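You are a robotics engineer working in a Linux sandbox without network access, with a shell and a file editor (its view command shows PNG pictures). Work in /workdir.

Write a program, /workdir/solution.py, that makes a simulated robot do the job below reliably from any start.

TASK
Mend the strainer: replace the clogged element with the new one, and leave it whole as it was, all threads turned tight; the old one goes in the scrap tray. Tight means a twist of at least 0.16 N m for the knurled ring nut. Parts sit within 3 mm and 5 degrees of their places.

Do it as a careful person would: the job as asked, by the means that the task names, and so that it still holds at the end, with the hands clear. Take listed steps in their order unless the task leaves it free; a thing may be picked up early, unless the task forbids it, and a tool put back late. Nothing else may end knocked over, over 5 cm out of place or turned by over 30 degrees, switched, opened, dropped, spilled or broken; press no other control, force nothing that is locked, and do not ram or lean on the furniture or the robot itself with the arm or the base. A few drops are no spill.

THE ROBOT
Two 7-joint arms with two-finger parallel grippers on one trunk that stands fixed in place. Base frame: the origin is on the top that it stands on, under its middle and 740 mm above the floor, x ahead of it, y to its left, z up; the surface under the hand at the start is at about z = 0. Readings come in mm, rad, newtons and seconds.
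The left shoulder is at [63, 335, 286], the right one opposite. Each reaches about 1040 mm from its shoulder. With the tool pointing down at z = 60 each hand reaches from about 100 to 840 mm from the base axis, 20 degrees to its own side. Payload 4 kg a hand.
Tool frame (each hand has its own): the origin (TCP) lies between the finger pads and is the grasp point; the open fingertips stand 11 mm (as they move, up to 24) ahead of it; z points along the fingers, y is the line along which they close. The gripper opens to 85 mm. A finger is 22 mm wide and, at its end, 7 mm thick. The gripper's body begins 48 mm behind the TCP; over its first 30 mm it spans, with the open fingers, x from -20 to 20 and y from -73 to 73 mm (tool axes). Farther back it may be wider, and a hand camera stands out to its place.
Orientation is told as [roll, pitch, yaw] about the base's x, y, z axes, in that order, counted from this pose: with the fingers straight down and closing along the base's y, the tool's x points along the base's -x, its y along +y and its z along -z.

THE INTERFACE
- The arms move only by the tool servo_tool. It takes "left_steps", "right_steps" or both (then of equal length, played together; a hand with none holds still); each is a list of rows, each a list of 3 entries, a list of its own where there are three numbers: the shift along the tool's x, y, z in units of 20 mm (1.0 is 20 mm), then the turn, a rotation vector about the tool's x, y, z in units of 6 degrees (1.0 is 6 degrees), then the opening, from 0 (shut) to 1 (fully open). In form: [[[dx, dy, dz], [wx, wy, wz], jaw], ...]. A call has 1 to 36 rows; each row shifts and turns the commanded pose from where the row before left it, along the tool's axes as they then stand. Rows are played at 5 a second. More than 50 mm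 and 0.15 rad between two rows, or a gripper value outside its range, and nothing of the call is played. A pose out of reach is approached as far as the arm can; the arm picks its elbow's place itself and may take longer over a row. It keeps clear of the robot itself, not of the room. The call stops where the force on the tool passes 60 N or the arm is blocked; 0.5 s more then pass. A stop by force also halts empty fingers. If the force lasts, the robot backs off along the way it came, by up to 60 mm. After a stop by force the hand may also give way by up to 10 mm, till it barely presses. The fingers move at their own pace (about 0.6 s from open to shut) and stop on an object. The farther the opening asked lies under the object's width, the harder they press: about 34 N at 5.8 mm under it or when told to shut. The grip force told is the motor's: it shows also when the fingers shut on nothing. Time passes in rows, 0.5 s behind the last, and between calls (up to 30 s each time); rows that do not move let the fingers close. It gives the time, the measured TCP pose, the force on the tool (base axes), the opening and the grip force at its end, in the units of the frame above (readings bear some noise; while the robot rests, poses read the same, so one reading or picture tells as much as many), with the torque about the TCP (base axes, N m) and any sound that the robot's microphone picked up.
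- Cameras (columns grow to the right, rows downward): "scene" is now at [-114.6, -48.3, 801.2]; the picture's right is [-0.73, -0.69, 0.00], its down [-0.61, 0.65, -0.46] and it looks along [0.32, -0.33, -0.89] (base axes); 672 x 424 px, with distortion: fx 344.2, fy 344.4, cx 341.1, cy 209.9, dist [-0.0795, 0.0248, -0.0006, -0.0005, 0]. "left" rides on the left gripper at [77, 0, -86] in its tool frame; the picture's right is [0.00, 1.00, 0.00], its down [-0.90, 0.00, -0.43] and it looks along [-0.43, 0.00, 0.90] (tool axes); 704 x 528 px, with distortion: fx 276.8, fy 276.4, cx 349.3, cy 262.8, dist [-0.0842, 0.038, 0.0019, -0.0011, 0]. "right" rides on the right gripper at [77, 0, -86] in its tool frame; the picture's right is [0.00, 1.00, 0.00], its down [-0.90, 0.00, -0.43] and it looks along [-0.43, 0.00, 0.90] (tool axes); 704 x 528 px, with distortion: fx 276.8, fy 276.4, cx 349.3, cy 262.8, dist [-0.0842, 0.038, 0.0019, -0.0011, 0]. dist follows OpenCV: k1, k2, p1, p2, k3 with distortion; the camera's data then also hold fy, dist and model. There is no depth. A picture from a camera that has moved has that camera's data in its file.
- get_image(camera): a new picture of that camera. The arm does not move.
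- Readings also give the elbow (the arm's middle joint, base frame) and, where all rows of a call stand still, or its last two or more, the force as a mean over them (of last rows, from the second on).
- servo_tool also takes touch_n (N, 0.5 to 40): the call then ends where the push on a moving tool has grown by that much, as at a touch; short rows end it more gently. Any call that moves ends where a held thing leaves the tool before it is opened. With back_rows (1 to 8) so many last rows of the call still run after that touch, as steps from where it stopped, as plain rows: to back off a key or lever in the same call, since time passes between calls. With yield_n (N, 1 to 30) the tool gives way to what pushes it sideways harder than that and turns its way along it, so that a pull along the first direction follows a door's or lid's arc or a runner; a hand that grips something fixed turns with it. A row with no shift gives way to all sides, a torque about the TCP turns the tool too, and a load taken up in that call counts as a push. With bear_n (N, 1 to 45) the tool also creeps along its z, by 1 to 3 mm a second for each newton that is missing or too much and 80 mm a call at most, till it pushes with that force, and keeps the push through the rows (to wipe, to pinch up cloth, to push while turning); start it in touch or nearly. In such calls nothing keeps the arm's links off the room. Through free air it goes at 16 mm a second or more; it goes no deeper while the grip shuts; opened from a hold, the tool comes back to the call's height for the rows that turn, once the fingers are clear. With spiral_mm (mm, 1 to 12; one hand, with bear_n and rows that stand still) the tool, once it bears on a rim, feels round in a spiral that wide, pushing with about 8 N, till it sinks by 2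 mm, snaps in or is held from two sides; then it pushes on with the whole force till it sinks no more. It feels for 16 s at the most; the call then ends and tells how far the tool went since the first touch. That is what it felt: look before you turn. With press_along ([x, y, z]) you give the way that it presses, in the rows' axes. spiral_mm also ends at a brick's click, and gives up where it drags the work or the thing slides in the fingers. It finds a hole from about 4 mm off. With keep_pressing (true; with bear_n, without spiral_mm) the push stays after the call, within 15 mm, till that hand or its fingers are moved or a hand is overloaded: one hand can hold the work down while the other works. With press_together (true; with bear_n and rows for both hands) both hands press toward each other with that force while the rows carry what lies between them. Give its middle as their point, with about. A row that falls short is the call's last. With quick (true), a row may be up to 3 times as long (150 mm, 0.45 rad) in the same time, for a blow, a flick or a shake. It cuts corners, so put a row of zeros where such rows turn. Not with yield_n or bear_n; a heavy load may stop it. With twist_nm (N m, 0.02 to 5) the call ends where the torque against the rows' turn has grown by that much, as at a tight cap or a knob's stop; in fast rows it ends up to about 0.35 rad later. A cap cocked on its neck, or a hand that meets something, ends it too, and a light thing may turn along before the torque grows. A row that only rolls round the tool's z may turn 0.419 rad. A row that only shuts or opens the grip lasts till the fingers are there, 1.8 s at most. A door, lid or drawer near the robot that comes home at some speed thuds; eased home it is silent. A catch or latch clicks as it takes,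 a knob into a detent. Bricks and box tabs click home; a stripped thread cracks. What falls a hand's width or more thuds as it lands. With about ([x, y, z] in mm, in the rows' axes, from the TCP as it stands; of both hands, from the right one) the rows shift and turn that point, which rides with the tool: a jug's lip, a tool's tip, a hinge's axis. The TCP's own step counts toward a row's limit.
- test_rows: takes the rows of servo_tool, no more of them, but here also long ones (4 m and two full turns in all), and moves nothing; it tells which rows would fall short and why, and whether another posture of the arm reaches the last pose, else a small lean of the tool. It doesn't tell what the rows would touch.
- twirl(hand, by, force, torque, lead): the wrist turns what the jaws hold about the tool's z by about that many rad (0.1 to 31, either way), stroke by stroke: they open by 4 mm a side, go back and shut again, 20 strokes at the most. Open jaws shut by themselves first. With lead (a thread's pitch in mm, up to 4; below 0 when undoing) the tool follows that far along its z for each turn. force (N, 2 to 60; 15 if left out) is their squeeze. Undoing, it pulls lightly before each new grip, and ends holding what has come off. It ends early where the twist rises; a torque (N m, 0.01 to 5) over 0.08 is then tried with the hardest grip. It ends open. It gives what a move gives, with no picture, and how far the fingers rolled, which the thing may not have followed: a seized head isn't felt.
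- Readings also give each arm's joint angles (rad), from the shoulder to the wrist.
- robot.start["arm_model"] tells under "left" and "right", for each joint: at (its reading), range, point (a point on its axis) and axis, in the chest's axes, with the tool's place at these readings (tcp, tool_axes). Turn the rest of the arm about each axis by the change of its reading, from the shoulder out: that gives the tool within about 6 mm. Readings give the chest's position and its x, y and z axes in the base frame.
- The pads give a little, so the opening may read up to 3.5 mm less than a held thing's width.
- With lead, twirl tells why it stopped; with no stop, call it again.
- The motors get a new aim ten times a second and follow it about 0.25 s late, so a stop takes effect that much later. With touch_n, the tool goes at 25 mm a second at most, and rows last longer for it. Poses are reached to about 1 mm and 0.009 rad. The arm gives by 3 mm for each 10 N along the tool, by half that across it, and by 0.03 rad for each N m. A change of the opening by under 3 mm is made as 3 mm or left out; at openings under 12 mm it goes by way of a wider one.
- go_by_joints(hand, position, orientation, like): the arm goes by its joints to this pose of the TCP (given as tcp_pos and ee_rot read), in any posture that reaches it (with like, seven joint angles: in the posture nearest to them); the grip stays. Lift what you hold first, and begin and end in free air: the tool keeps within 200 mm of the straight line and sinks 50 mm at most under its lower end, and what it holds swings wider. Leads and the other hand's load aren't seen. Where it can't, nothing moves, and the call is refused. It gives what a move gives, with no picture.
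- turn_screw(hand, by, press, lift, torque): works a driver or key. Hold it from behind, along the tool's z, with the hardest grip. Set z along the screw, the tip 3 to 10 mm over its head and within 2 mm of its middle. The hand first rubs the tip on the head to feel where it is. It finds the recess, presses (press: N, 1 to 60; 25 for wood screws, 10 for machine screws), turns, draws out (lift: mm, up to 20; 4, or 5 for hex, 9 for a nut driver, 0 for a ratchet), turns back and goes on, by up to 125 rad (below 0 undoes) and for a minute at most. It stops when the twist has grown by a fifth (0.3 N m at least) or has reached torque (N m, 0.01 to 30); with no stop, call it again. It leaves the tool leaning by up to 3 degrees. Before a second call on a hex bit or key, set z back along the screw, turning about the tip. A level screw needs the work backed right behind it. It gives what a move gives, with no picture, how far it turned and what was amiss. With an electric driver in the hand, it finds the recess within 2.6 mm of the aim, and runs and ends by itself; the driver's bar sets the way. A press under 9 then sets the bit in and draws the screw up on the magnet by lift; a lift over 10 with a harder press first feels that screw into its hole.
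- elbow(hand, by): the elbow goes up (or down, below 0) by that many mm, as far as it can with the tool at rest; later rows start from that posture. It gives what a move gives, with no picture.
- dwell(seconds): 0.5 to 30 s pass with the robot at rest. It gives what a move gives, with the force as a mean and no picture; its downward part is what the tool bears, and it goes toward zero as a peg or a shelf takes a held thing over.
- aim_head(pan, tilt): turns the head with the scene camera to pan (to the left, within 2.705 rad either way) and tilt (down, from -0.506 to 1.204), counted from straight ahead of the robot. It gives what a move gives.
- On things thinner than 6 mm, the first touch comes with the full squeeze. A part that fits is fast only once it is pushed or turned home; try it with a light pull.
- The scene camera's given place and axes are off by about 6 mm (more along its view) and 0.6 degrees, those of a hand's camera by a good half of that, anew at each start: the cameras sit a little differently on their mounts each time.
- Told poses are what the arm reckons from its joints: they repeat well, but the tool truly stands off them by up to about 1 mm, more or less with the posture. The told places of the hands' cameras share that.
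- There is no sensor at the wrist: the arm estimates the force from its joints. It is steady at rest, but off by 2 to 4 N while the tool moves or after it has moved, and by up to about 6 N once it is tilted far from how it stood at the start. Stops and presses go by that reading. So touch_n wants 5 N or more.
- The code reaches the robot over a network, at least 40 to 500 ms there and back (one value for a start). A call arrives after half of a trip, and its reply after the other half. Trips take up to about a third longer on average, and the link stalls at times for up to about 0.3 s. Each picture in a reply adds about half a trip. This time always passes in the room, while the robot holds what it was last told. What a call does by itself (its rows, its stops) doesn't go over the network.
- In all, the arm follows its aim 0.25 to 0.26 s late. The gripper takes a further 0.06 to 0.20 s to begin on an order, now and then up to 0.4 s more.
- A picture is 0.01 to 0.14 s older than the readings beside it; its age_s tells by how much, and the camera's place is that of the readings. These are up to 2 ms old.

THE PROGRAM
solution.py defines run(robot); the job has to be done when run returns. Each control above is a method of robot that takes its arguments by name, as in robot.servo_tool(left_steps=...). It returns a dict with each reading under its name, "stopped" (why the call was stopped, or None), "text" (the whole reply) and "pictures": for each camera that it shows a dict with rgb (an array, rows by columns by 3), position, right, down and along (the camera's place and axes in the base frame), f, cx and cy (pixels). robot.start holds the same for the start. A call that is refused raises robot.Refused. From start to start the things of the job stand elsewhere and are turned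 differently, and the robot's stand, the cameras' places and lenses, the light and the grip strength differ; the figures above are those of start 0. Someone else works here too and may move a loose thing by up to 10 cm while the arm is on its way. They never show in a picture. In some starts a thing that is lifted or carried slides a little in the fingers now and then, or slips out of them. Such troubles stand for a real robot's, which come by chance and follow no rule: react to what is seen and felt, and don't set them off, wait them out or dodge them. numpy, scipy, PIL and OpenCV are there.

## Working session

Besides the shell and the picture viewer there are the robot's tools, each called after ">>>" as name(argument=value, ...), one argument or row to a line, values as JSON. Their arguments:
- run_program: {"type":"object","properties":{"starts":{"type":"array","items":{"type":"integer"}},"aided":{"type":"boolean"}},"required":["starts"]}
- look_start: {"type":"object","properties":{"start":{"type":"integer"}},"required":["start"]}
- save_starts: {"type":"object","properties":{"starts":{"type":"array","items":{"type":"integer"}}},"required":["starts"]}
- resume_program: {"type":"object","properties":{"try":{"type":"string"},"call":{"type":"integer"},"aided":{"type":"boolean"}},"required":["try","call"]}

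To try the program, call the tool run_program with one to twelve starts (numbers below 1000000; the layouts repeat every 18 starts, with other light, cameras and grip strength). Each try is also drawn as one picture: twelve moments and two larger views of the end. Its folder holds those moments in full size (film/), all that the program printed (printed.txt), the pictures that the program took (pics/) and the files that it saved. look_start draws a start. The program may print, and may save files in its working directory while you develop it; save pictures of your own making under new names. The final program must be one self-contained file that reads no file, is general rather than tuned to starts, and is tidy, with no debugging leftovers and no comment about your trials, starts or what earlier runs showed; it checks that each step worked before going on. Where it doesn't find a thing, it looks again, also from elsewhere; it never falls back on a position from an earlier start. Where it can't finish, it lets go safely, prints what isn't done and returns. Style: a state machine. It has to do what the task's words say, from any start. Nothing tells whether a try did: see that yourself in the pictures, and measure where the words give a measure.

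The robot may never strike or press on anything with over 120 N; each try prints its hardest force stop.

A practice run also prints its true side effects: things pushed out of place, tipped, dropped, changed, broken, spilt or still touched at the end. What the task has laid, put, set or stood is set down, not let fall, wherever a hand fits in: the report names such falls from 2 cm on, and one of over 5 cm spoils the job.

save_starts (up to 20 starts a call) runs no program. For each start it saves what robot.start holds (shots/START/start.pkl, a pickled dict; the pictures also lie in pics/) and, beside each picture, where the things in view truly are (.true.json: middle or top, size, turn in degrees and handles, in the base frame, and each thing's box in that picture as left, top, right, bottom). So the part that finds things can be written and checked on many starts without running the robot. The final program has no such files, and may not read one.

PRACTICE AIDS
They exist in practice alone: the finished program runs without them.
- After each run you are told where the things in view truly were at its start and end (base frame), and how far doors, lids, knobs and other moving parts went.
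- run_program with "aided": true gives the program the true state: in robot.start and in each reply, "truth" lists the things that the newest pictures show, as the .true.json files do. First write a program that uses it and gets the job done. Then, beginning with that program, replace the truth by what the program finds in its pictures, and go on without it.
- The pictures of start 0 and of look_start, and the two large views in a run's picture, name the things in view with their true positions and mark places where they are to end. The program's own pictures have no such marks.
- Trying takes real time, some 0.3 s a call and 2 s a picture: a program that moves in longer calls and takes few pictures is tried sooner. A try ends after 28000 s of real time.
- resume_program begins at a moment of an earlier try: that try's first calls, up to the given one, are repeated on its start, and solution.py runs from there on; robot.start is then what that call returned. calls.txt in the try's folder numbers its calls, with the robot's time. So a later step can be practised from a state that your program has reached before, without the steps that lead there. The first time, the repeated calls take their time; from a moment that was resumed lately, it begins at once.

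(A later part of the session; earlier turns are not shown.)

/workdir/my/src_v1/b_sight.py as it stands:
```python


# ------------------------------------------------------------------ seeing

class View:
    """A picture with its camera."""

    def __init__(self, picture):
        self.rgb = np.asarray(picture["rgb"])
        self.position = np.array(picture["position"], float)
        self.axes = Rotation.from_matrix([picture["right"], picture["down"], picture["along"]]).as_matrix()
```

```bash
cd /workdir && wc -l src/*.py && cat build.sh && cat src/e_job.py
```

```text
   80 src/a_head.py
  275 src/b_sight.py
  340 src/c_motion.py
  218 src/d_eyes.py
  486 src/e_job.py
   80 src/z_aid.py
  101 src/z_lay.py
 1580 total
#!/bin/bash
cd /workdir/src; cat a_head.py b_sight.py c_motion.py d_eyes.py e_job.py $1 > ../solution.py; cd ..; python -c "import solution" && wc -l solution.py
# ------------------------------------------------------------------ the job

class State(enum.Enum):
    SURVEY = "look over the bench"
    LOCATE = "locate the strainer"
    UNSCREW = "undo the ring nut"
    LIFT_DOME = "take off the dome and the ring nut"
    PULL_OLD = "take out the clogged element"
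    FIT_NEW = "fit the new element"
    FIT_DOME = "put back the dome and the ring nut"
    TIGHTEN = "tighten the ring nut"
    FIND_TRAY = "find the scrap tray"
    SCRAP_OLD = "put the clogged element in the scrap tray"
    CLEAR = "take the hands away"
    DONE = "done"


class Job:
    """The state machine. Each state is a method that may be run again, and returns the next state."""

    PITCHES = np.radians([0, 10, -10, 20, -20, 30, -30])
    STANDING_UP = np.radians([(0, 50), (0, 60), (180, -30), (180, -38)])     # yaw from the element's lie, pitch
    RING_PITCHES = (0, 0.06, -0.06)
    TRAY_SPOTS = grid(np.linspace(-36, 36, 5), np.linspace(-16, 16, 3), [TRAY_FLOOR])
    VISITS = 7

    def __init__(self, robot):
        self.robot, self.bench = robot, Bench()
        self.left, self.right = Arm(robot, "left", self.bench), Arm(robot, "right", self.bench)
        self.arms = self.right.other, self.left.other = self.left, self.right
        self.scout = Scout(robot, self.bench, self.left, self.right)
        self.stack = [OLD, DOME]        # what is on the strainer, from the bottom up
        self.undone = 0.0               # how far the ring nut is turned back from tight
        self.tray_pitch = 0.0           # the lean at which the right hand reaches into the tray
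        self.last_seen = {}             # where to begin the search for a lost part

    def run(self):
        state, visits = State.SURVEY, Counter()
        while state is not State.DONE:
            visits[state] += 1
            if visits[state] > self.VISITS:
                return self.give_up(state)
            try:
                self.recover()
                state = getattr(self, state.name.lower())()
            except (Setback, self.robot.Refused) as trouble:
                print(f"Setback while trying to {state.value}: {trouble}.")
        print("The strainer is mended, and the clogged element is in the scrap tray.")

    def recover(self):
        """Bring a hand that has lost its load, or has been left low down, back into free air."""
        for arm in self.arms:
            lost = arm.held.part if arm.has_dropped() else None
            at_strainer = self.scout.plate is not None and np.linalg.norm(arm.pose[:2] - self.scout.plate[:2]) < 40
            if lost:
                self.last_seen[lost] = arm.pose[:2]
                arm.jaws(OPEN)
            if not arm.held and arm.pose[2] < (150 if lost or at_strainer else 80):
                arm.jaws(OPEN)
                arm.line(raised(arm.pose, 165 - arm.pose[2]), touch_n=25)
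            if lost and at_strainer and arm is self.left:
                below = self.stack_top()
                top = self.feel_top()
                if top > below + 2.5:
                    self.stack.append(lost)
                self.scout.note_top(max(top, below) if lost in self.stack else below)

    def give_up(self, state):
        for arm in self.arms:
            for step in (self.recover, lambda: arm.held and self.park(arm, arm, [0]), arm.rest):
                with contextlib.suppress(Setback, self.robot.Refused):
                    step()
        steps = list(State)
        print("Not done: " + "; ".join(step.value for step in steps[steps.index(state):-2] or [state]) + ".")

    # Handling parts on the bench.

    def find(self, part):
        return self.scout.find(part, self.last_seen.get(part, self.scout.plate))

    def grip(self, arm, part, foot, axis=(0, 0, 1), stands=True):
        """Shut the fingers on the part that has its foot at this point. False if it is not between them."""
        if abs(arm.jaws(0) - part.width) > 4:
            arm.jaws(OPEN)
            return False
        axes = tool_axes(arm.pose)
        spine = foot + np.outer(np.linspace(part.radius - part.hang, part.grip, 3), axis)
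        spheres = np.column_stack([(spine - arm.pose[:3]) @ axes, np.full(3, part.radius + 2)])
        rest, up = (foot, axis @ axes) if stands else (spine[1] * [1, 1, 0], axes[2])
        arm.held = Load(part, spheres, (rest - arm.pose[:3]) @ axes, math.atan2(up[0], -up[2]), stands)
        self.scout.note(part, None)
        return True

    def can_reach(self, arm, part, poses, opening):
        with self.bench.without(part.label):
            return arm.approaches(poses, opening=opening)[2].max() > -np.inf

    def pick(self, arm, part, pitches):
        """Pick a part off the bench. False if this arm cannot get at it."""
        for _ in range(6):
            self.last_seen[part], lie = self.find(part)
            if not (self.try_standing if lie is None else self.try_lying)(arm, part, pitches):
                return False
            if arm.held:
                return True
        raise Setback(f"the {part.label} could not be gripped")

    def try_standing(self, arm, part, pitches):
        """One try at a standing part, led by the hand's camera. False if this arm cannot get at it."""
        scout = self.scout
        poses = arm.poses_at([*scout.places[part].xy, part.grip], pitches)
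        if not self.can_reach(arm, part, poses, OPEN):
            return False
        scout.ready(arm)
        arm.jaws(OPEN)
        pose = arm.approach(poses, targets=[part.label])
        if pose is None:
            return False
        for _ in range(3):
            scout.note(part, None)
            if not scout.see_part(part, scout.look(arm.side), pose, 150):
                return True
            xy, lie = scout.places[part]
            shift = np.array([*(xy - pose[:2]), 0, 0, 0])
            if lie is not None or np.linalg.norm(shift) > 15:
                return True
            pose, over = pose + shift, arm.pose + shift
            arm.line(over)
            arm.trim()
            if np.linalg.norm(shift) < 4:
                break
        if not arm.line(pose, step=5, touch_n=12):
            scout.see_part(part, scout.look(arm.side), pose, 30)
            if np.linalg.norm(scout.places[part].xy - pose[:2]) < 5:
                self.grip(arm, part, pose[:3] * [1, 1, 0])
        arm.line(over, step=8)
        return True

    def try_lying(self, arm, part, pitches):
        """One try at an element that has fallen over. False if this arm cannot get at it.

        The new one is taken with the hand leaning far over its cap, so that a quarter turn stands it up.
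        Where there is no room for that, it is taken as it lies, to be laid down somewhere else.
        """
        scout = self.scout
        leans = [*itertools.product([0, math.pi], pitches), *(self.STANDING_UP if part is NEW else [])]
        if not self.can_reach(arm, part, arm.poses_across(scout.places[part], leans), NARROW):
            return False
        scout.ready(arm)
        arm.jaws(NARROW)
        place = scout.inspect(arm, part)
        if place is None:
            return True
        poses, stands = arm.poses_across(place, leans), np.arange(len(leans)) >= 2 * len(pitches)
        pose = arm.approach(poses, targets=[part.label], penalty=-50 * stands)
        if pose is None:
            return False
        over, axis = arm.pose, np.array([*heading(place.lie), 0])
        if not arm.line(pose, step=4, touch_n=10):
            foot = np.array([*place.xy, part.radius]) - CAP_Z / 2 * axis
            self.grip(arm, part, foot, axis, stands[abs(poses - pose).sum(1).argmin()])
        arm.line(over, step=8)
        return True

    def carry_poses(self, arm, spots):
        """Every pose at which the held part would rest on one of these spots."""
        poses = arm.poses_at(spots, [arm.held.pitch])
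        poses[..., :3] -= tool_axes(poses) @ arm.held.foot
        return poses

    def set_down(self, arm, pose):
        """From over the pose, set the held part down and let go."""
        load, over = arm.held, arm.pose
        if not arm.touch(pose + (pose - over) * 10 / RISE) or arm.position[2] > pose[2] + 22:
            arm.line(over)
            raise Setback(f"the {load.part.label} did not come to rest")
        foot = arm.pose[:3] + tool_axes(arm.pose) @ load.foot
        self.last_seen[load.part] = foot[:2]
        self.scout.note(load.part, Place(foot[:2], None))
        arm.jaws(load.part.width + 24)
        arm.line(over, step=10)

    def park(self, arm, taker, pitches):
        """Set the held part on a free spot from which the taker can pick it at each of these pitches.

        A load that calls for a far leaning hand goes well away from the trunk, and in line with the arm.
        """
        part, plate = arm.held.part, self.scout.plate
        lean = max(abs(arm.held.pitch) - 0.4, 0) if arm.held.stands else 0.6
        spots = self.bench.spots(20, plate, 380, margin=70)
        free = self.bench.distance(spots + [0, 0, 5]) - part.radius
        spots, free = spots[free > 35], free[free > 35]
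        grips = taker.poses_at(spots + [0, 0, part.grip], pitches, Arm.TWISTS[::2])
        merit = np.sort(taker.approaches(grips, opening=OPEN)[2].max(0), -1)[..., -2:].mean(-1).min(1)
        merit += np.minimum(free, 70) / 5 - np.linalg.norm(spots[:, :2] - plate[:2], axis=1) / 12
        merit += lean * np.minimum(np.linalg.norm(spots, axis=1), 400) / 4
        best = np.argsort(-merit)[:90]
        askew = 40 * lean * abs(np.sin(Arm.TWISTS))
        pose = arm.approach(self.carry_poses(arm, spots[best]), penalty=askew - merit[best, None, None])
        if pose is None:
            raise Setback(f"there is no free spot for the {part.label}")
        self.set_down(arm, pose)

    def take(self, taker, part, pitches):
        """Get the part into the taker's hand at one of these pitches, if need be by way of a better spot."""
        for _ in range(6):
            load = taker.held
            if load and load.part is part and (load.stands or part is OLD) and abs(np.subtract(pitches, load.pitch)).min() < 0.02:
                return
            for arm in self.arms:
                if arm.held:
                    self.park(arm, taker, pitches)
            tries = (taker, pitches), (taker.other, self.PITCHES), (taker, self.PITCHES)
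            if not any(self.pick(arm, part, leans) for arm, leans in tries):
                break
        raise Setback(f"neither hand can get at the {part.label}")

    # Work on the strainer.

    def stack_top(self):
        return self.stack[-1].seat + self.stack[-1].height if self.stack else SPIGOT_TOP

    def over_strainer(self, height, rise, pitches=(0,)):
        """Bring the left hand over the strainer. Returns the pose at that height."""
        arm = self.left
        arm.other.rest()
        pose = arm.approach(arm.poses_at([*self.scout.plate[:2], height], pitches), rise, ["strainer", "plate"])
        if pose is None:
            raise Setback("the left hand finds no way to the strainer")
        arm.line(arm.pose)
        arm.trim()
        return pose

    def feel_top(self):
        """The height of whatever is topmost on the strainer, felt with the shut fingertips."""
        arm = self.left
        lowest = SPIGOT_TOP + 25 + SHUT_TIPS
        pose = self.over_strainer(lowest, max(self.scout.top, DOME.seat + DOME.height) + 45 - lowest)
        over = arm.pose
        arm.jaws(0)
        top = arm.position[2] - SHUT_TIPS if arm.touch(pose) else SPIGOT_TOP
        arm.line(over)
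        arm.jaws(OPEN)
        return top

    def take_off(self):
        """Lift the topmost part off the strainer. False if it is held fast."""
        arm, part = self.left, self.stack[-1]
        arm.jaws(OPEN)
        foot = np.array([*self.scout.plate[:2], self.scout.top - part.height])
        pose = self.over_strainer(foot[2] + part.grip, 55)
        if arm.line(pose, step=5, touch_n=12) or not self.grip(arm, part, foot):
            raise Setback(f"the fingers have not got the {part.label}")
        self.stack.pop()
        if arm.line(raised(pose, 15), step=3, touch_n=15 if part is DOME else 40):
            arm.line(pose)
            arm.jaws(OPEN)
            self.stack.append(part)
            return False
        self.scout.note_top(self.stack_top())
        arm.line(raised(pose, max(self.scout.top + part.hang + 17 - foot[2], 15)), step=8)
        return True

    def mount(self, part):
        """Seat the held part on the strainer and let go. If it finds no seat, it stays in the hand."""
        arm = self.left
        pose = self.over_strainer(part.seat - arm.held.foot @ tool_axes(arm.pose)[2], self.scout.top - part.seat + part.hang + 24)
        over = arm.pose
        arm.line(raised(pose, 30), step=5, touch_n=8)
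        arm.touch(raised(pose, -5))
        if arm.position[2] > pose[2] + 2.5:
            sank = arm.play([arm.pose] * 3, bear_n=8, spiral_mm=4)
            if not sank and arm.position[2] > pose[2] + 2.5:
                arm.line(np.array([*arm.pose[:2], *over[2:]]), step=8)
                return
        arm.jaws(OPEN)
        self.stack.append(part)
        self.scout.note_top(self.stack_top() + max(arm.pose[2] - pose[2], 0))
        arm.line(np.array([*pose[:2], self.scout.top + 45, *pose[3:]]), step=10)

    def fit(self, part):
        """Mount the held part and feel that it is seated. If it is not, put it back on the bench."""
        if part not in self.stack:
            self.mount(part)
        if part in self.stack:
            top, seated = self.feel_top(), self.stack_top()
            self.scout.note_top(top)
            if abs(top - seated) < 2.5:
                return
            if top < seated:
                self.stack.pop()
                self.scout.note_top(self.stack_top())
            else:
                self.take_off()
        if self.left.held:
            self.park(self.left, self.left, [0])
        raise Setback(f"the {part.label} did not find its seat")

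    @contextlib.contextmanager
    def at_ring(self):
        """Have the open fingers round the ring nut for a while. Gives the pose there and the yaws for strokes."""
        arm = self.left
        arm.jaws(OPEN)
        pose = self.over_strainer(RING_GRIP_Z, 80, self.RING_PITCHES)
        over = arm.pose
        if arm.line(pose, step=5, touch_n=12):
            raise Setback("the fingers met something on their way to the ring nut")
        arm.trim()
        try:
            with self.bench.without("strainer"):
                low, high = arm.sweep()
            yield pose, low, high
        finally:
            arm.jaws(OPEN)
            arm.roll(pose, pose[3])
            arm.line(over)

    def grip_ring(self, pose, yaw, opening):
        """Roll the open hand to this yaw and grip the ring nut. Returns the twist read before the grip."""
        arm = self.left
        arm.roll(pose, yaw)
        arm.mind_elbow()
        arm.trim()
        idle = arm.torque[2]
        if abs(arm.jaws(opening) - RING_WIDTH) > 3:
            raise Setback("the fingers have not got the ring nut")
        return idle

    def turn_ring(self, pose, yaw, **options):
        """Roll the gripping hand to this yaw, and keep count. Returns why it stopped early, or None."""
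        start = self.left.pose[3]
        stopped = self.left.roll(pose, yaw, **options)
        self.undone += self.left.pose[3] - start
        return stopped

    def bears_twist(self, pose, low, high):
        """Turn the ring nut on in small steps. True if it bears the twist of a tight nut all the while."""
        arm = self.left
        idle, twists = self.grip_ring(pose, min(max(arm.pose[3], low + 0.55), high), 0), []
        for yaw in np.linspace(arm.pose[3], max(arm.pose[3] - 0.55, low), 12)[1:]:
            arm.roll(pose, yaw)
            twists.append(arm.torque[2])
            if len(twists) >= 3 and min(twists[-3:]) > idle + 0.55:
                break
        arm.jaws(OPEN)
        return np.mean(twists[-len(twists) // 2:]) - (idle + arm.torque[2]) / 2 > TIGHT

    # The states.

    def survey(self):
        scout = self.scout
        scout.survey()
        self.left.rest()
        self.right.rest()
        for aim in [None, *Scout.HEAD_AIMS]:
            if aim:
                self.robot.aim_head(pan=aim[0], tilt=aim[1])
            scout.overviews[3:] = [scout.look("scene")]
            if scout.survey():
                self.find(NEW)
                return State.LOCATE
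        raise Setback("the strainer, the leaflet or the paper roll is not to be seen")

    def locate(self):
        arm, scout, views, yaws = self.left, self.scout, [], []
        head_view = scout.overviews[3]
        arm.other.rest()
        for _ in range(4):
            offsets = grid([-25, 0, 25], [-25, 0, 25], [0])
            poses = arm.poses_at(offsets + [*scout.plate[:2], 160], [0])
            novelty = np.min([abs(np.sin((poses[..., 3] - yaw) / 2)) for yaw in yaws], 0) if yaws else 0
            if arm.approach(poses, 10, penalty=np.linalg.norm(offsets, axis=1)[:, None, None] / 4 - 30 * novelty) is None:
                raise Setback("the left hand finds no way to the strainer")
            yaws.append(arm.pose[3])
            views.append(scout.look("left"))
        scout.locate_plate(views)
        scout.overviews += views
        with contextlib.suppress(Setback):
            scout.calibrate("scene", head_view)
        for view in [*views, head_view]:
            if scout.see_part(NEW, view, self.find(NEW).xy, 40):
                break
        return State.UNSCREW

    def unscrew(self):
        arm = self.left
        with self.at_ring() as (pose, low, high):
            for _ in range(math.ceil(10 * math.tau / (high - low))):
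                self.grip_ring(pose, low, 0)
                self.turn_ring(pose, high)
                before = arm.position[2]
                arm.line(raised(arm.pose, 4))
                free = arm.position[2] - before > 2.5 and arm.force[2] > -4
                arm.line(raised(arm.pose, -4))
                if free:
                    return State.LIFT_DOME
                arm.jaws(OPEN)
        raise Setback("the ring nut does not come free")

    def lift_dome(self):
        self.scout.watch()
        if DOME in self.stack and not self.take_off():
            return State.UNSCREW
        if self.left.held:
            self.park(self.left, self.left, [0])
        self.find(DOME)
        return State.PULL_OLD

    def pull_old(self):
        self.scout.watch()
        if OLD in self.stack and not self.take_off():
            raise Setback("the clogged element is held fast")
        if self.left.held:
            self.park(self.left, self.right, [0, 0.35])
        self.find(OLD)
        return State.FIT_NEW

    def fit_new(self):
        self.scout.watch()
        if NEW not in self.stack:
            self.take(self.left, NEW, [0])
        self.fit(NEW)
        return State.FIT_DOME

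    def fit_dome(self):
        self.scout.watch()
        if DOME not in self.stack:
            self.take(self.left, DOME, [0])
        self.fit(DOME)
        return State.TIGHTEN

    def tighten(self):
        arm = self.left
        with self.at_ring() as (pose, low, high):
            for _ in range(math.ceil((max(self.undone, 0) + 3 * math.tau) / (high - low))):
                self.grip_ring(pose, high, RING_WIDTH - 2.5)
                stopped = self.turn_ring(raised(pose, -1.5), low, twist_nm=0.3)
                arm.jaws(OPEN)
                if (stopped or self.undone < 1) and all(self.bears_twist(pose, low, high) for _ in range(2)):
                    return State.FIND_TRAY if self.undone < 2 * math.tau else State.UNSCREW
        raise Setback("the ring nut does not come tight")

    def find_tray(self):
        arm, scout = self.right, self.scout
        scout.ready(arm)
        behind_leaflet = scout.leaflet[:2] + 300 * heading(scout.leaflet[2])
        if scout.tray is None and not scout.search(scout.see_tray, behind_leaflet):
            raise Setback("the scrap tray is nowhere to be seen")
        self.tray_pitch = self.over_tray(lambda spots: arm.poses_at(spots + [0, 0, OLD.grip], self.PITCHES))[4]
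        return State.CLEAR if scout.tray_is_filled(scout.look("right")) else State.SCRAP_OLD

    def scrap_old(self):
        arm, scout = self.right, self.scout
        if not any(arm.held for arm in self.arms) and OLD not in scout.places and self.find_tray() is State.CLEAR:
            return State.CLEAR
        self.take(arm, OLD, [self.tray_pitch])
        self.set_down(arm, self.over_tray(lambda spots: self.carry_poses(arm, spots)))
        arm.jaws(OPEN)
        if not scout.tray_is_filled(scout.look("right")):
            scout.note(OLD, None)
            raise Setback("the clogged element is not in the tray")
        return State.CLEAR

    def over_tray(self, poses_for):
        """Bring the right hand over the tray, at one of the poses for spots in it. Returns that pose."""
        arm, scout = self.right, self.scout
        arm.other.rest()
        off_middle = np.linalg.norm(self.TRAY_SPOTS[:, :2], axis=1)[:, None, None] / 8
        for _ in range(4):
            tray = scout.tray
            pose = arm.approach(poses_for(to_base(self.TRAY_SPOTS, tray)), penalty=off_middle)
            if pose is None:
                raise Setback("the right hand finds no way to the scrap tray")
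            scout.see_tray(scout.look("right"))
            if np.linalg.norm(scout.tray[:2] - tray[:2]) < 8:
                return pose
        raise Setback("the scrap tray is not where it was seen")

    def clear(self):
        self.right.rest()
        self.left.rest()
        return State.DONE


def run(robot):
    Job(robot).run()
```

```bash
cd /workdir && cat src/a_head.py src/c_motion.py
```

```text
"""Mend the fuel strainer: swap its element, close it tight, and scrap the old element.

The left arm works on the strainer. The right arm fetches what the left cannot reach and
takes the old element to the scrap tray. Things are found by fitting their outlines to the
pictures. Lengths are in mm and angles in rad. A pose is [x, y, z, yaw, pitch]: the hand
turned about the upright, then leaned about its jaws' line.
"""

import contextlib
import enum
import itertools
import math
from collections import Counter, namedtuple

import cv2
import numpy as np
from scipy.spatial.transform import Rotation

# The things of the job. "seat" is the height of a part's foot on the strainer, "grip" the
# height of the TCP over that foot, and "hang" how far the ring nut hangs below the dome.
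Part = namedtuple("Part", "label width radius height grip seat hang")
NEW = Part("new element", 30, 15, 54, 45, 63, 0)
OLD = Part("clogged element", 30, 15, 54, 48, 63, 0)
DOME = Part("dome", 44, 29, 64, 51, 57, 8)
CAP_Z = 49                          # the top of an element's end cap; a knob stands on it
RING_WIDTH, RING_HEIGHT, RING_GRIP_Z = 58, 15, 78.5
BODY_RADIUS, SPIGOT_TOP = 32, 75
TIGHT = 0.22                        # N m that the ring nut has to be seen to bear
BENCH = (700.0, 400.0)              # half length, half width
PLATE = (62.0, 46.0, 5.0)           # half length, half width, height
TRAY = (70.0, 50.0, 30.0)
TRAY_FLOOR = 4
LEAFLET = (210.0, 96.0, 265.0)
LEAFLET_LEAN = math.radians(30)
ROLL_RADIUS, ROLL_HEIGHT = 56, 230

# Where a loose part is: "lie" is None if it stands, else the yaw from its foot to its cap.
Place = namedtuple("Place", "xy lie")

# The robot.
SHOULDER_Z, UPPER_ARM, FOREARM, HAND_LENGTH = 286, 421, 314, 310
CAMERA_MOUNT = np.array([77.0, 0.0, -86.0])
SHUT_TIPS = 23.5                    # how far the shut fingertips stand ahead of the TCP
OPEN, NARROW = 70, 46               # jaw openings on the way to a standing part, and to a lying one
RISE = 45                           # height at which parts are carried and approached
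REST = {"left": (330, -0.75, 420), "right": (560, -1.5, 390)}   # radius, bearing, height


class Setback(Exception):
    """A step did not work; it may be tried again."""


def heading(angle):
    return np.stack([np.cos(angle), np.sin(angle)], -1)


def to_local(points, place):
    """Coordinates of points along and across a thing that stands at place = (x, y, yaw)."""
    dx, dy = points[..., 0] - place[0], points[..., 1] - place[1]
    c, s = math.cos(place[2]), math.sin(place[2])
    return c * dx + s * dy, c * dy - s * dx


def to_base(points, places):
    """Points (K, 3) of a thing, in the base frame, for each of its places (..., 3)."""
    places = np.asarray(places, float)[..., None, :]
    c, s = np.cos(places[..., 2]), np.sin(places[..., 2])
    x, y, z = np.asarray(points, float).T
    return np.stack([places[..., 0] + c * x - s * y, places[..., 1] + s * x + c * y, z + 0 * c], -1)


def grid(*axes):
    return np.stack(np.meshgrid(*axes, indexing="ij"), -1).reshape(-1, len(axes))


def turned(spots, yaws):
    """Places (x, y, yaw): each of the spots with each of the yaws."""
    return np.concatenate([spots + [0, 0, yaw] for yaw in yaws])


# ------------------------------------------------------------------ moving

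def tool_axes(poses):
    """The tool's axes, as columns, at poses (..., 5)."""
    c, s = np.cos(poses[..., 3]), np.sin(poses[..., 3])
    cp, sp = np.cos(poses[..., 4]), np.sin(poses[..., 4])
    return np.stack([np.stack([-c * cp, -s * cp, sp], -1), np.stack([-s, c, 0 * c], -1),
                     np.stack([-c * sp, -s * sp, -cp], -1)], -1)


def raised(pose, by):
    return pose + np.array([0, 0, by, 0, 0])


def way_through(waypoints, count):
    """The straight legs between waypoints (..., K, 5), each cut into so many steps."""
    legs = np.linspace(waypoints[..., :-1, :], waypoints[..., 1:, :], count + 1, axis=-2)[..., 1:, :]
    return np.concatenate([waypoints[..., :1, :], legs.reshape(*waypoints.shape[:-2], -1, 5)], -2)


def hand_spheres(opening):
    """Spheres (x, y, z, radius) that cover the hand, in the tool frame; the fingertips come first."""
    half = opening / 2
    finger = [(0, half + 3, 12, 10), (0, half + 8, -12, 14), (0, half + 13, -38, 18), (0, 46, -66, 24)]
    fingers = [(x, side * y, z, r) for x, y, z, r in finger for side in (-1, 1)]
    trunk = [(0, 0, -85, 40), (0, 0, -130, 44), (0, 0, -175, 46), (0, 0, -220, 46), (0, 0, -265, 48),
             (0, 0, -310, 52), (83, 0, -97, 32), (45, 25, -185, 28), (45, -25, -185, 28)]
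    return np.array(fingers + trunk, float)


# A part in the hand: spheres that cover it and the point that it will rest on, both in the tool
# frame; the hand's pitch for setting it down; and whether it will stand then, rather than lie.
Load = namedtuple("Load", "part spheres foot pitch stands")


class Arm:
    """One arm: its readings, its room to move, and its moves."""

    TWISTS = np.linspace(0.25, 6.03, 25)    # yaws, from the hand's bearing, that the wrist can take

    def __init__(self, robot, side, bench):
        self.robot, self.side, self.bench = robot, side, bench
        self.base = np.add(robot.start["arm_model"][side]["point"][0][:2], robot.start["chest position"][:2])
        bench.solids[side + " column"] = post_solid(self.base, 50, 345)
        self.read(robot.start)
        self.aim = self.position, self.axes         # the pose that the robot was last told
        self.opening = min(self.width, 85)
        self.held = None                            # a Load
        self.other = None                           # the other Arm
        self.pose = self.measured(self.bearing(self.position) + math.pi)

    def read(self, reply):
        reading = lambda name: np.array(reply[f"{self.side}_{name}"], float)
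        self.position, self.force, self.torque = reading("tcp_pos"), reading("wrist_force"), reading("ft_torque")
        self.axes = Rotation.from_euler("xyz", reading("ee_rot")).as_matrix() * [-1, 1, -1]
        self.width, self.elbow = float(reading("grip_width")), reading("elbow")
        self.wrist = self.position - HAND_LENGTH * self.axes[:, 2]

    def measured(self, about):
        """The pose by the readings, with its yaw within half a turn of the given one."""
        yaw = about + math.remainder(math.atan2(-self.axes[0, 1], self.axes[1, 1]) - about, math.tau)
        return np.array([*self.position, yaw, math.asin(self.axes[2, 0])])

    def balls(self):
        """Spheres (x, y, z, radius) that cover the arm as it stands, in the base frame."""
        hand = np.vstack([hand_spheres(self.width), *([self.held.spheres] if self.held else [])])
        hand[:, :3] = self.position + hand[:, :3] @ self.axes.T
        joints = np.array([[*self.base, SHOULDER_Z, 55], [*self.elbow, 55], [*self.wrist, 50]])
        return np.vstack([hand, *np.linspace(joints[:-1], joints[1:], 8)])

    def solid(self):
        """The forearm and the hand as they stand, with room to spare."""
        return union(rod_solid(self.elbow, self.wrist, 55), rod_solid(self.wrist, self.position, 85))

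    # Poses counted round the arm's own column: radius, bearing, height, twist, pitch.

    def bearing(self, points):
        return np.arctan2(points[..., 1] - self.base[1], points[..., 0] - self.base[0])

    def polar(self, poses):
        radius, bearing = np.linalg.norm(poses[..., :2] - self.base, axis=-1), self.bearing(poses)
        return np.stack([radius, bearing, poses[..., 2], poses[..., 3] - bearing, poses[..., 4]], -1)

    def unpolar(self, poses):
        radius, bearing, z, twist, pitch = np.moveaxis(poses, -1, 0)
        return np.stack([self.base[0] + radius * np.cos(bearing), self.base[1] + radius * np.sin(bearing),
                         z, twist + bearing, pitch], -1)

    def poses_at(self, points, pitches, twists=TWISTS):
        """Every pose at these points with these pitches, as (points, pitches, twists, 5)."""
        points = np.reshape(points, (-1, 1, 1, 3))
        poses = np.zeros((len(points), len(pitches), len(twists), 5))
        poses[..., :3], poses[..., 4] = points, np.reshape(pitches, (-1, 1))
        poses[..., 3] = self.bearing(poses) + twists
        return poses

    def poses_across(self, place, leans):
        """The poses for gripping a lying element, for each (yaw from its lie, pitch)."""
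        poses = np.array([[*place.xy, NEW.radius + 2, place.lie + turn, pitch] for turn, pitch in leans])
        poses[:, :3] -= 13 * tool_axes(poses)[..., 2]
        poses[:, 3] = self.bearing(poses) + (poses[:, 3] - self.bearing(poses)) % math.tau
        return poses

    def room(self, poses, opening=None):
        """The room that the arm has at each pose; below 0 if blocked or out of reach.

        It is reckoned for the hand as it is, or for an empty hand with the given opening.
        """
        if poses.size > 20000:
            lots = np.array_split(poses.reshape(-1, 5), poses.size // 10000)
            return np.concatenate([self.room(lot, opening) for lot in lots]).reshape(poses.shape[:-1])
        load = self.held.spheres if self.held and not opening else np.zeros((0, 4))
        spheres = np.vstack([load, hand_spheres(opening or max(self.opening, self.width))])
        axes = tool_axes(poses)
        centres = poses[..., None, :3] + spheres[:, :3] @ np.swapaxes(axes, -1, -2)
        hand = (self.bench.distance(centres) - spheres[:, 3]).min(-1)
        top = (centres[..., 2] - spheres[:, 3])[..., len(load) + 4:].min(-1)

        wrist = poses[..., :3] - HAND_LENGTH * axes[..., 2]
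        outward = wrist[..., :2] - self.base
        out, up = np.linalg.norm(outward, axis=-1), wrist[..., 2] - SHOULDER_Z
        span = np.hypot(out, up)
        bend = np.arccos(np.clip((span ** 2 + FOREARM ** 2 - UPPER_ARM ** 2) / (2 * span * FOREARM), -1, 1))
        slope = np.arctan2(up, out) - bend
        forearm = np.concatenate([outward * (np.cos(slope) / out)[..., None], np.sin(slope)[..., None]], -1)
        with self.bench.without("mast", self.side + " column"):
            sleeve = self.bench.distance(wrist[..., None, :] - forearm[..., None, :] * [[80], [160]]).min(-1) - 48
        elbow = self.bench.solids["wall"](wrist - FOREARM * forearm) - 55 - 250 * abs(poses[..., 4])
        wrist_bend = np.arccos(np.clip((forearm * axes[..., 2]).sum(-1), -1, 1))
        reach = np.min([span - 250, 724 - span, out - 150, 100 * (2.0 - wrist_bend)], 0)
        return np.min([hand, top, sleeve, elbow, 2 * reach], 0)

    def rows(self, poses):
        position, axes = self.aim
        rows = []
        for pose in poses:
            turn = Rotation.from_matrix(axes.T @ tool_axes(pose)).as_rotvec() / math.radians(6)
            rows.append([(axes.T @ (pose[:3] - position) / 20).tolist(), turn.tolist(), self.opening / 85])
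            position, axes = pose[:3], tool_axes(pose)
        return rows

    def can(self, poses):
        """Whether the robot says that it would follow these poses."""
        reply = self.robot.test_rows(**{self.side + "_steps": self.rows(poses)})
        return "every row is in reach" in reply["text"]

    def play(self, poses, **options):
        """Go through the poses, one a row. Returns why the arm stopped early, or None."""
        if np.linalg.norm(self.aim[1] - tool_axes(self.pose)) > 0.03:
            poses = [self.pose, *poses]
        for first in range(0, len(poses), 36):
            part = np.array(poses[first:first + 36])
            reply = self.robot.servo_tool(**{self.side + "_steps": self.rows(part)}, **options)
            self.read(reply)
            fell_short = "out of reach" in reply["text"]
            stopped = "it fell short" if fell_short else reply["stopped"]
            self.pose = self.reached(part) if stopped else part[-1]
            self.aim = self.pose[:3], tool_axes(self.pose)
            if fell_short or "bear_n" in options or "measured" in (stopped or ""):
                self.pose, self.aim = self.measured(self.pose[3]), (self.position, self.axes)
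            if self.has_dropped():
                raise Setback(f"the {self.held.part.label} has left the {self.side} hand")
            if stopped:
                return stopped
        return None

    def has_dropped(self):
        return self.held is not None and self.width < self.held.part.width - 8

    def reached(self, poses):
        """The pose on the way through these poses that the readings fit best."""
        way = way_through(np.vstack([self.pose, poses]), 40)
        return way[(np.linalg.norm(way[:, :3] - self.position, axis=1)
                    + 100 * np.linalg.norm(tool_axes(way) - self.axes, axis=(1, 2))).argmin()]

    def trim(self):
        """In free air the readings tell where the robot aims: draw the reckoned aim toward them."""
        position, axes = self.aim
        shift = self.position - position
        turn = Rotation.from_matrix(axes.T @ self.axes).as_rotvec()
        share = lambda off, play: max(0.25, 1 - play / max(np.linalg.norm(off), 1e-9))
        self.aim = (position + share(shift, 1.5) * shift,
                    axes @ Rotation.from_rotvec(share(turn, 0.012) * turn).as_matrix())

    def mind_elbow(self):
        """Raise the elbow if it has swung far out to a side, or toward something."""
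        aside = abs(to_local(self.elbow, [*self.base, self.bearing(self.wrist)])[1])
        with self.bench.without("mast", "left column", "right column"):
            gap = self.bench.distance(np.linspace(self.elbow, self.wrist, 5)[:-1]).min()
        if aside > (150 if gap > 130 else 60):
            self.read(self.robot.elbow(hand=self.side, by=200))

    def line(self, goal, step=15, **options):
        """A straight move."""
        gap = goal - self.pose
        count = math.ceil(max(np.linalg.norm(gap[:3]) / step, np.linalg.norm(gap[3:]) / 0.12, 1))
        return self.play(np.linspace(self.pose, goal, count + 1)[1:], **options)

    def roll(self, pose, yaw, **options):
        """Take up the place and the lean of this pose, and turn the hand there about the upright."""
        count = math.ceil(max(abs(yaw - self.pose[3]) / (0.12 if pose[4] else 0.22), 1))
        return self.play([np.array([*pose[:3], on_the_way, pose[4]])
                          for on_the_way in np.linspace(self.pose[3], yaw, count + 1)], **options)

    def jaws(self, opening):
        if opening > self.width:
            self.held = None
        self.opening = opening
        self.read(self.robot.servo_tool(**{self.side + "_steps": [[[0, 0, 0], [0, 0, 0], opening / 85]]}))
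        return self.width

    def touch(self, goal):
        """Creep toward the goal. True once something has been met twice at the same place."""
        met = None
        for _ in range(5):
            if not self.line(goal, step=2.5, touch_n=6):
                return False
            if met is not None and np.linalg.norm(self.position - met) < 1.5:
                break
            met = self.position
        return True

    def judge(self, ways):
        """The cost of each way (N, K, 5) in polar form, and its least room apart from getting off and in."""
        poses = self.unpolar(way_through(ways, 14))
        steps = np.linalg.norm(np.diff(poses, axis=1, prepend=poses[:, :1]) * [1, 1, 1, 60, 300], axis=-1)
        room, gone = self.room(poses), steps.cumsum(1)
        height = (poses[..., 2] - poses[..., 2].min()) / 30 if self.held else 0
        due = np.minimum(room[:, :1] + gone / 3, room[:, -1:] + (gone[:, -1:] - gone) / 3) - 2
        return (steps * (1 + height + (np.maximum(36 - room, 0) / 9) ** 3)).sum(1), np.where(room < due, room, 99).min(1)

    def routes(self, goal):
        """Clear ways to the goal in polar form, best first: straight, else round things, else over them."""
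        start, end = self.polar(self.pose), self.polar(goal)
        least = np.clip(self.room(np.array([self.pose, goal])).min() - 2, 1, 10)
        lowest = [-np.inf, -np.inf, min(start[2], end[2]), min(start[3], end[3], 0.3), -np.inf]
        highest = [np.inf, np.inf, np.inf, max(start[3], end[3], 6.0), np.inf]
        random, scale = np.random.default_rng(0), np.array([1, 1 / max(start[0], end[0]), 1, 1 / 600, 1 / 900])

        def refine(ways, spreads):
            costs, rooms = self.judge(ways)
            for spread in spreads:
                more = ways[np.argsort(costs)[:5]].repeat(16, 0)
                steps = random.normal(size=(len(more), 3, 5)) * random.random((len(more), 3, 1)) ** 2
                more[:, 1:-1] = np.clip(more[:, 1:-1] + spread * scale * steps, lowest, highest)
                ways, costs, rooms = map(np.concatenate, zip((ways, costs, rooms), (more, *self.judge(more))))
            return [found for found in zip(ways, costs, rooms) if found[2] > least]

        straight = np.linspace(start, end, 5)
        about, over = np.array([straight] * 200), np.array([[start, start, straight[2], end, end]] * 12)
        detours = scale * [150, 150, 30, 600, 100] * random.normal(size=(len(about), 1, 5))
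        about[:, 1:-1] = np.clip(about[:, 1:-1] + detours, lowest, highest)
        over[:, 1:-1, 2] = np.maximum(over[:, 1:-1, 2], np.linspace(lowest[2], 440, len(over))[:, None])
        found = []
        for seeds, rounds in ((straight[None], 2), (about, 14), (over, 14), (about, 20)):
            found = sorted(found + refine(seeds, np.geomspace(250, 20, rounds)), key=lambda found: found[1])
            if found and found[0][2] > 24:
                break
        return [way for way, _, _ in found[::len(found) // 4 + 1]]

    def travel(self, goal, then=()):
        """Go to the goal by a clear way, provided that the poses in then can follow. False if none is found."""
        with self.bench.including("other arm", self.other.solid()):
            ways = self.routes(goal)
        for way in ways:
            if not self.can([*self.unpolar(way_through(way, 8)), *then]):
                continue
            fine = way_through(way, 40)
            gaps = np.diff(self.unpolar(fine), axis=0)
            pace = np.maximum(np.linalg.norm(gaps[:, :3], axis=1) / (20 if self.held else 35),
                              np.linalg.norm(gaps[:, 3:] * [1, 3], axis=1) / 0.12)
            clock = np.concatenate([[0], np.cumsum(pace + 1e-9)])
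            ticks = np.linspace(0, clock[-1], math.ceil(clock[-1]) + 1)[1:]
            poses = self.unpolar(np.stack([np.interp(ticks, clock, c) for c in fine.T], -1))
            for leg in np.array_split(poses, len(poses) // 7 + 1):
                stopped = self.play(leg)
                if stopped:
                    raise Setback(f"the {self.side} arm was stopped on its way: {stopped}")
                self.mind_elbow()
            self.trim()
            return True
        return False

    def approaches(self, poses, rise=RISE, opening=None):
        """Rank poses for work. Returns the poses, the poses to come from, and their merit (-inf if blocked)."""
        poses = np.stack([poses, poses])
        overs = raised(poses, rise)
        overs[1, ..., :3] = poses[1, ..., :3] - rise / np.cos(poses[1, ..., 4:]) * tool_axes(poses[1])[..., 2]
        room = self.room(np.linspace(poses, overs, 3), opening).min(0)
        merit = np.minimum(room, 25) - 25 * abs(poses[..., 4])
        return poses, overs, np.where(room > 2, merit, -np.inf)

    def approach(self, poses, rise=RISE, targets=(), penalty=0):
        """Travel to a place over the best of these poses at the targets. Returns that pose, or None."""
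        with self.bench.without(*targets), self.bench.including("other arm", self.other.solid()):
            poses, overs, merit = self.approaches(poses, rise)
        merit = merit - penalty - abs(self.polar(poses)[..., 3] - self.polar(self.pose)[3])
        poses, overs, merit = poses.reshape(-1, 5), overs.reshape(-1, 5), merit.ravel()
        for _ in range(14):
            best = merit.argmax()
            if merit[best] == -np.inf:
                break
            if self.travel(overs[best], then=[poses[best]]):
                return poses[best]
            unlike = np.linalg.norm((overs - overs[best]) / [25, 25, 25, 0.3, 0.1], axis=1)
            merit = np.where(unlike < 1, -np.inf, merit - 12 * np.exp(-unlike / 4))
        return None

    def rest(self):
        """Take the hand out of the other arm's way."""
        twist = np.clip(self.polar(self.pose)[3], 0.5, 5.8)
        goal = self.unpolar(np.array([*REST[self.side], twist, 0]))
        if np.linalg.norm(goal[:3] - self.pose[:3]) > 5 and not self.travel(goal):
            raise Setback(f"the {self.side} arm finds no way to its rest")

    def sweep(self):
        """The best range of yaw, up to half a turn, through which the hand can roll where it is.

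        Past the wrist's own range the elbow has to swing out, which only a narrow range is worth.
        """
        poses = self.pose + np.outer(np.arange(-31, 32) * 0.1, [0, 0, 0, 1, 0])
        room, here = self.room(poses), len(poses) // 2
        excess = np.maximum(abs(self.polar(poses)[:, 3] - math.pi) - np.ptp(self.TWISTS) / 2, 0)
        ends = []
        for side in (-1, 1):
            end = here
            while abs(end - here) < here and room[end + side] > 2 and excess[end + side] < 0.5:
                end += side
            while end != here and not self.can(np.linspace(self.pose, poses[end], 8)[1:]):
                end -= side
            ends.append(end)
        spans = [slice(low, high + 1) for low, high in itertools.combinations(range(ends[0], ends[1] + 1), 2)
                 if 5 <= high - low <= here]
        if not spans:
            raise Setback("the hand has no room to roll over the strainer")
        yaws = poses[max(spans, key=lambda span: 4 * math.log(np.ptp(poses[span, 3])) - 3 * excess[span].max()
                         + min(*room[span], 20) / 20), 3]
        return yaws[0] + 0.03, yaws[-1] - 0.03
```

```bash
cd /workdir && cat tail_lay.txt 2>/dev/null || tail -25 src/z_lay.py; cat sl.sh lg.sh; ls
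```

```text
    global LOG
    LOG = Log(robot)
    LOG.job = Job(LOG); LOG.job.run()
    import resource; LOG.say('SEE memory MB', resource.getrusage(resource.RUSAGE_SELF).ru_maxrss // 1024)

def tip(job, part, pitch):
    arm, scout = job.left, job.scout
    job.take(arm, part, [0])
    for p in (pitch, -pitch):
        spots = grid([-40, 0, 40], [-40, 0, 40], [48]) + [*arm.pose[:2], 0]
        pose = arm.approach(arm.poses_at(spots, [p]), 30)
        if pose is not None: break
    else:
        LOG.say('SEE no tip pose'); job.park(arm, arm, [0]); return
    arm.line(pose); arm.jaws(OPEN); LOG.dwell(seconds=2); arm.line(raised(pose, 100))
    job.last_seen[part] = pose[:2]
    scout.look('left'); LOG.say('SEE tipped', LOG.truth[part.label])
_fit_new = Job.fit_new
TIPPED = []
def _fitn(self):
    for part in (OLD, NEW):
        if part not in TIPPED:
            TIPPED.append(part); tip(self, part, 0.7); self.find(part)
    return _fit_new(self)
Job.fit_new = _fitn
#!/bin/bash
# short log: states, SEE, setbacks, stops
grep -E '=====|SEE|!!!!!|STOP|REFUSED|test |sound|heard|NEAR' runs/$1/log.txt | sed -E 's/STOP stopped in row ([0-9]+) \([a-z]+ hand\): (.{0,42})[^|]*/STOP r\1 \2 /; s/\.0([],; ])/\1/g; s/\[ +/[/g; s/\. +/ /g; s/\.\]/]/g; s/  +/ /g; s/\| new.*//' | cut -c1-${2:-200}
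#!/bin/bash
# lg.sh run from to width
awk -v a=$2 -v b=$3 '{n=substr($1,2)+0} n>=a&&n<=b' runs/$1/log.txt | sed -E 's/STOP stopped in row ([0-9]+) \([a-z]+ hand\): (.{0,42})[^|]*/STOP r\1 \2 /; s/\.0([],; ])/\1/g; s/\[ +/[/g; s/\. +/ /g; s/\.\]/]/g; s/  +/ /g' | cut -c1-${4:-260}
__pycache__
allviews.py
build.sh
cam.py
data.py
dev.py
ed.py
lay.py
lg.sh
mont.py
my
p1.py
pics
pl.sh
pt.py
runs
shots
sl.sh
slide.py
solution.py
src
src_bak_024
start0
stats.py
t1.py
t_28.py
t_ba.py
t_bench.py
t_cal.py
t_cal2.py
t_el.py
t_el2.py
t_l.py
t_ly2.py
t_ly3.py
t_ly4.py
t_lyv.py
t_pl.py
t_ring.py
t_route.py
t_st.py
t_sv.py
t_sw.py
t_v.py
```

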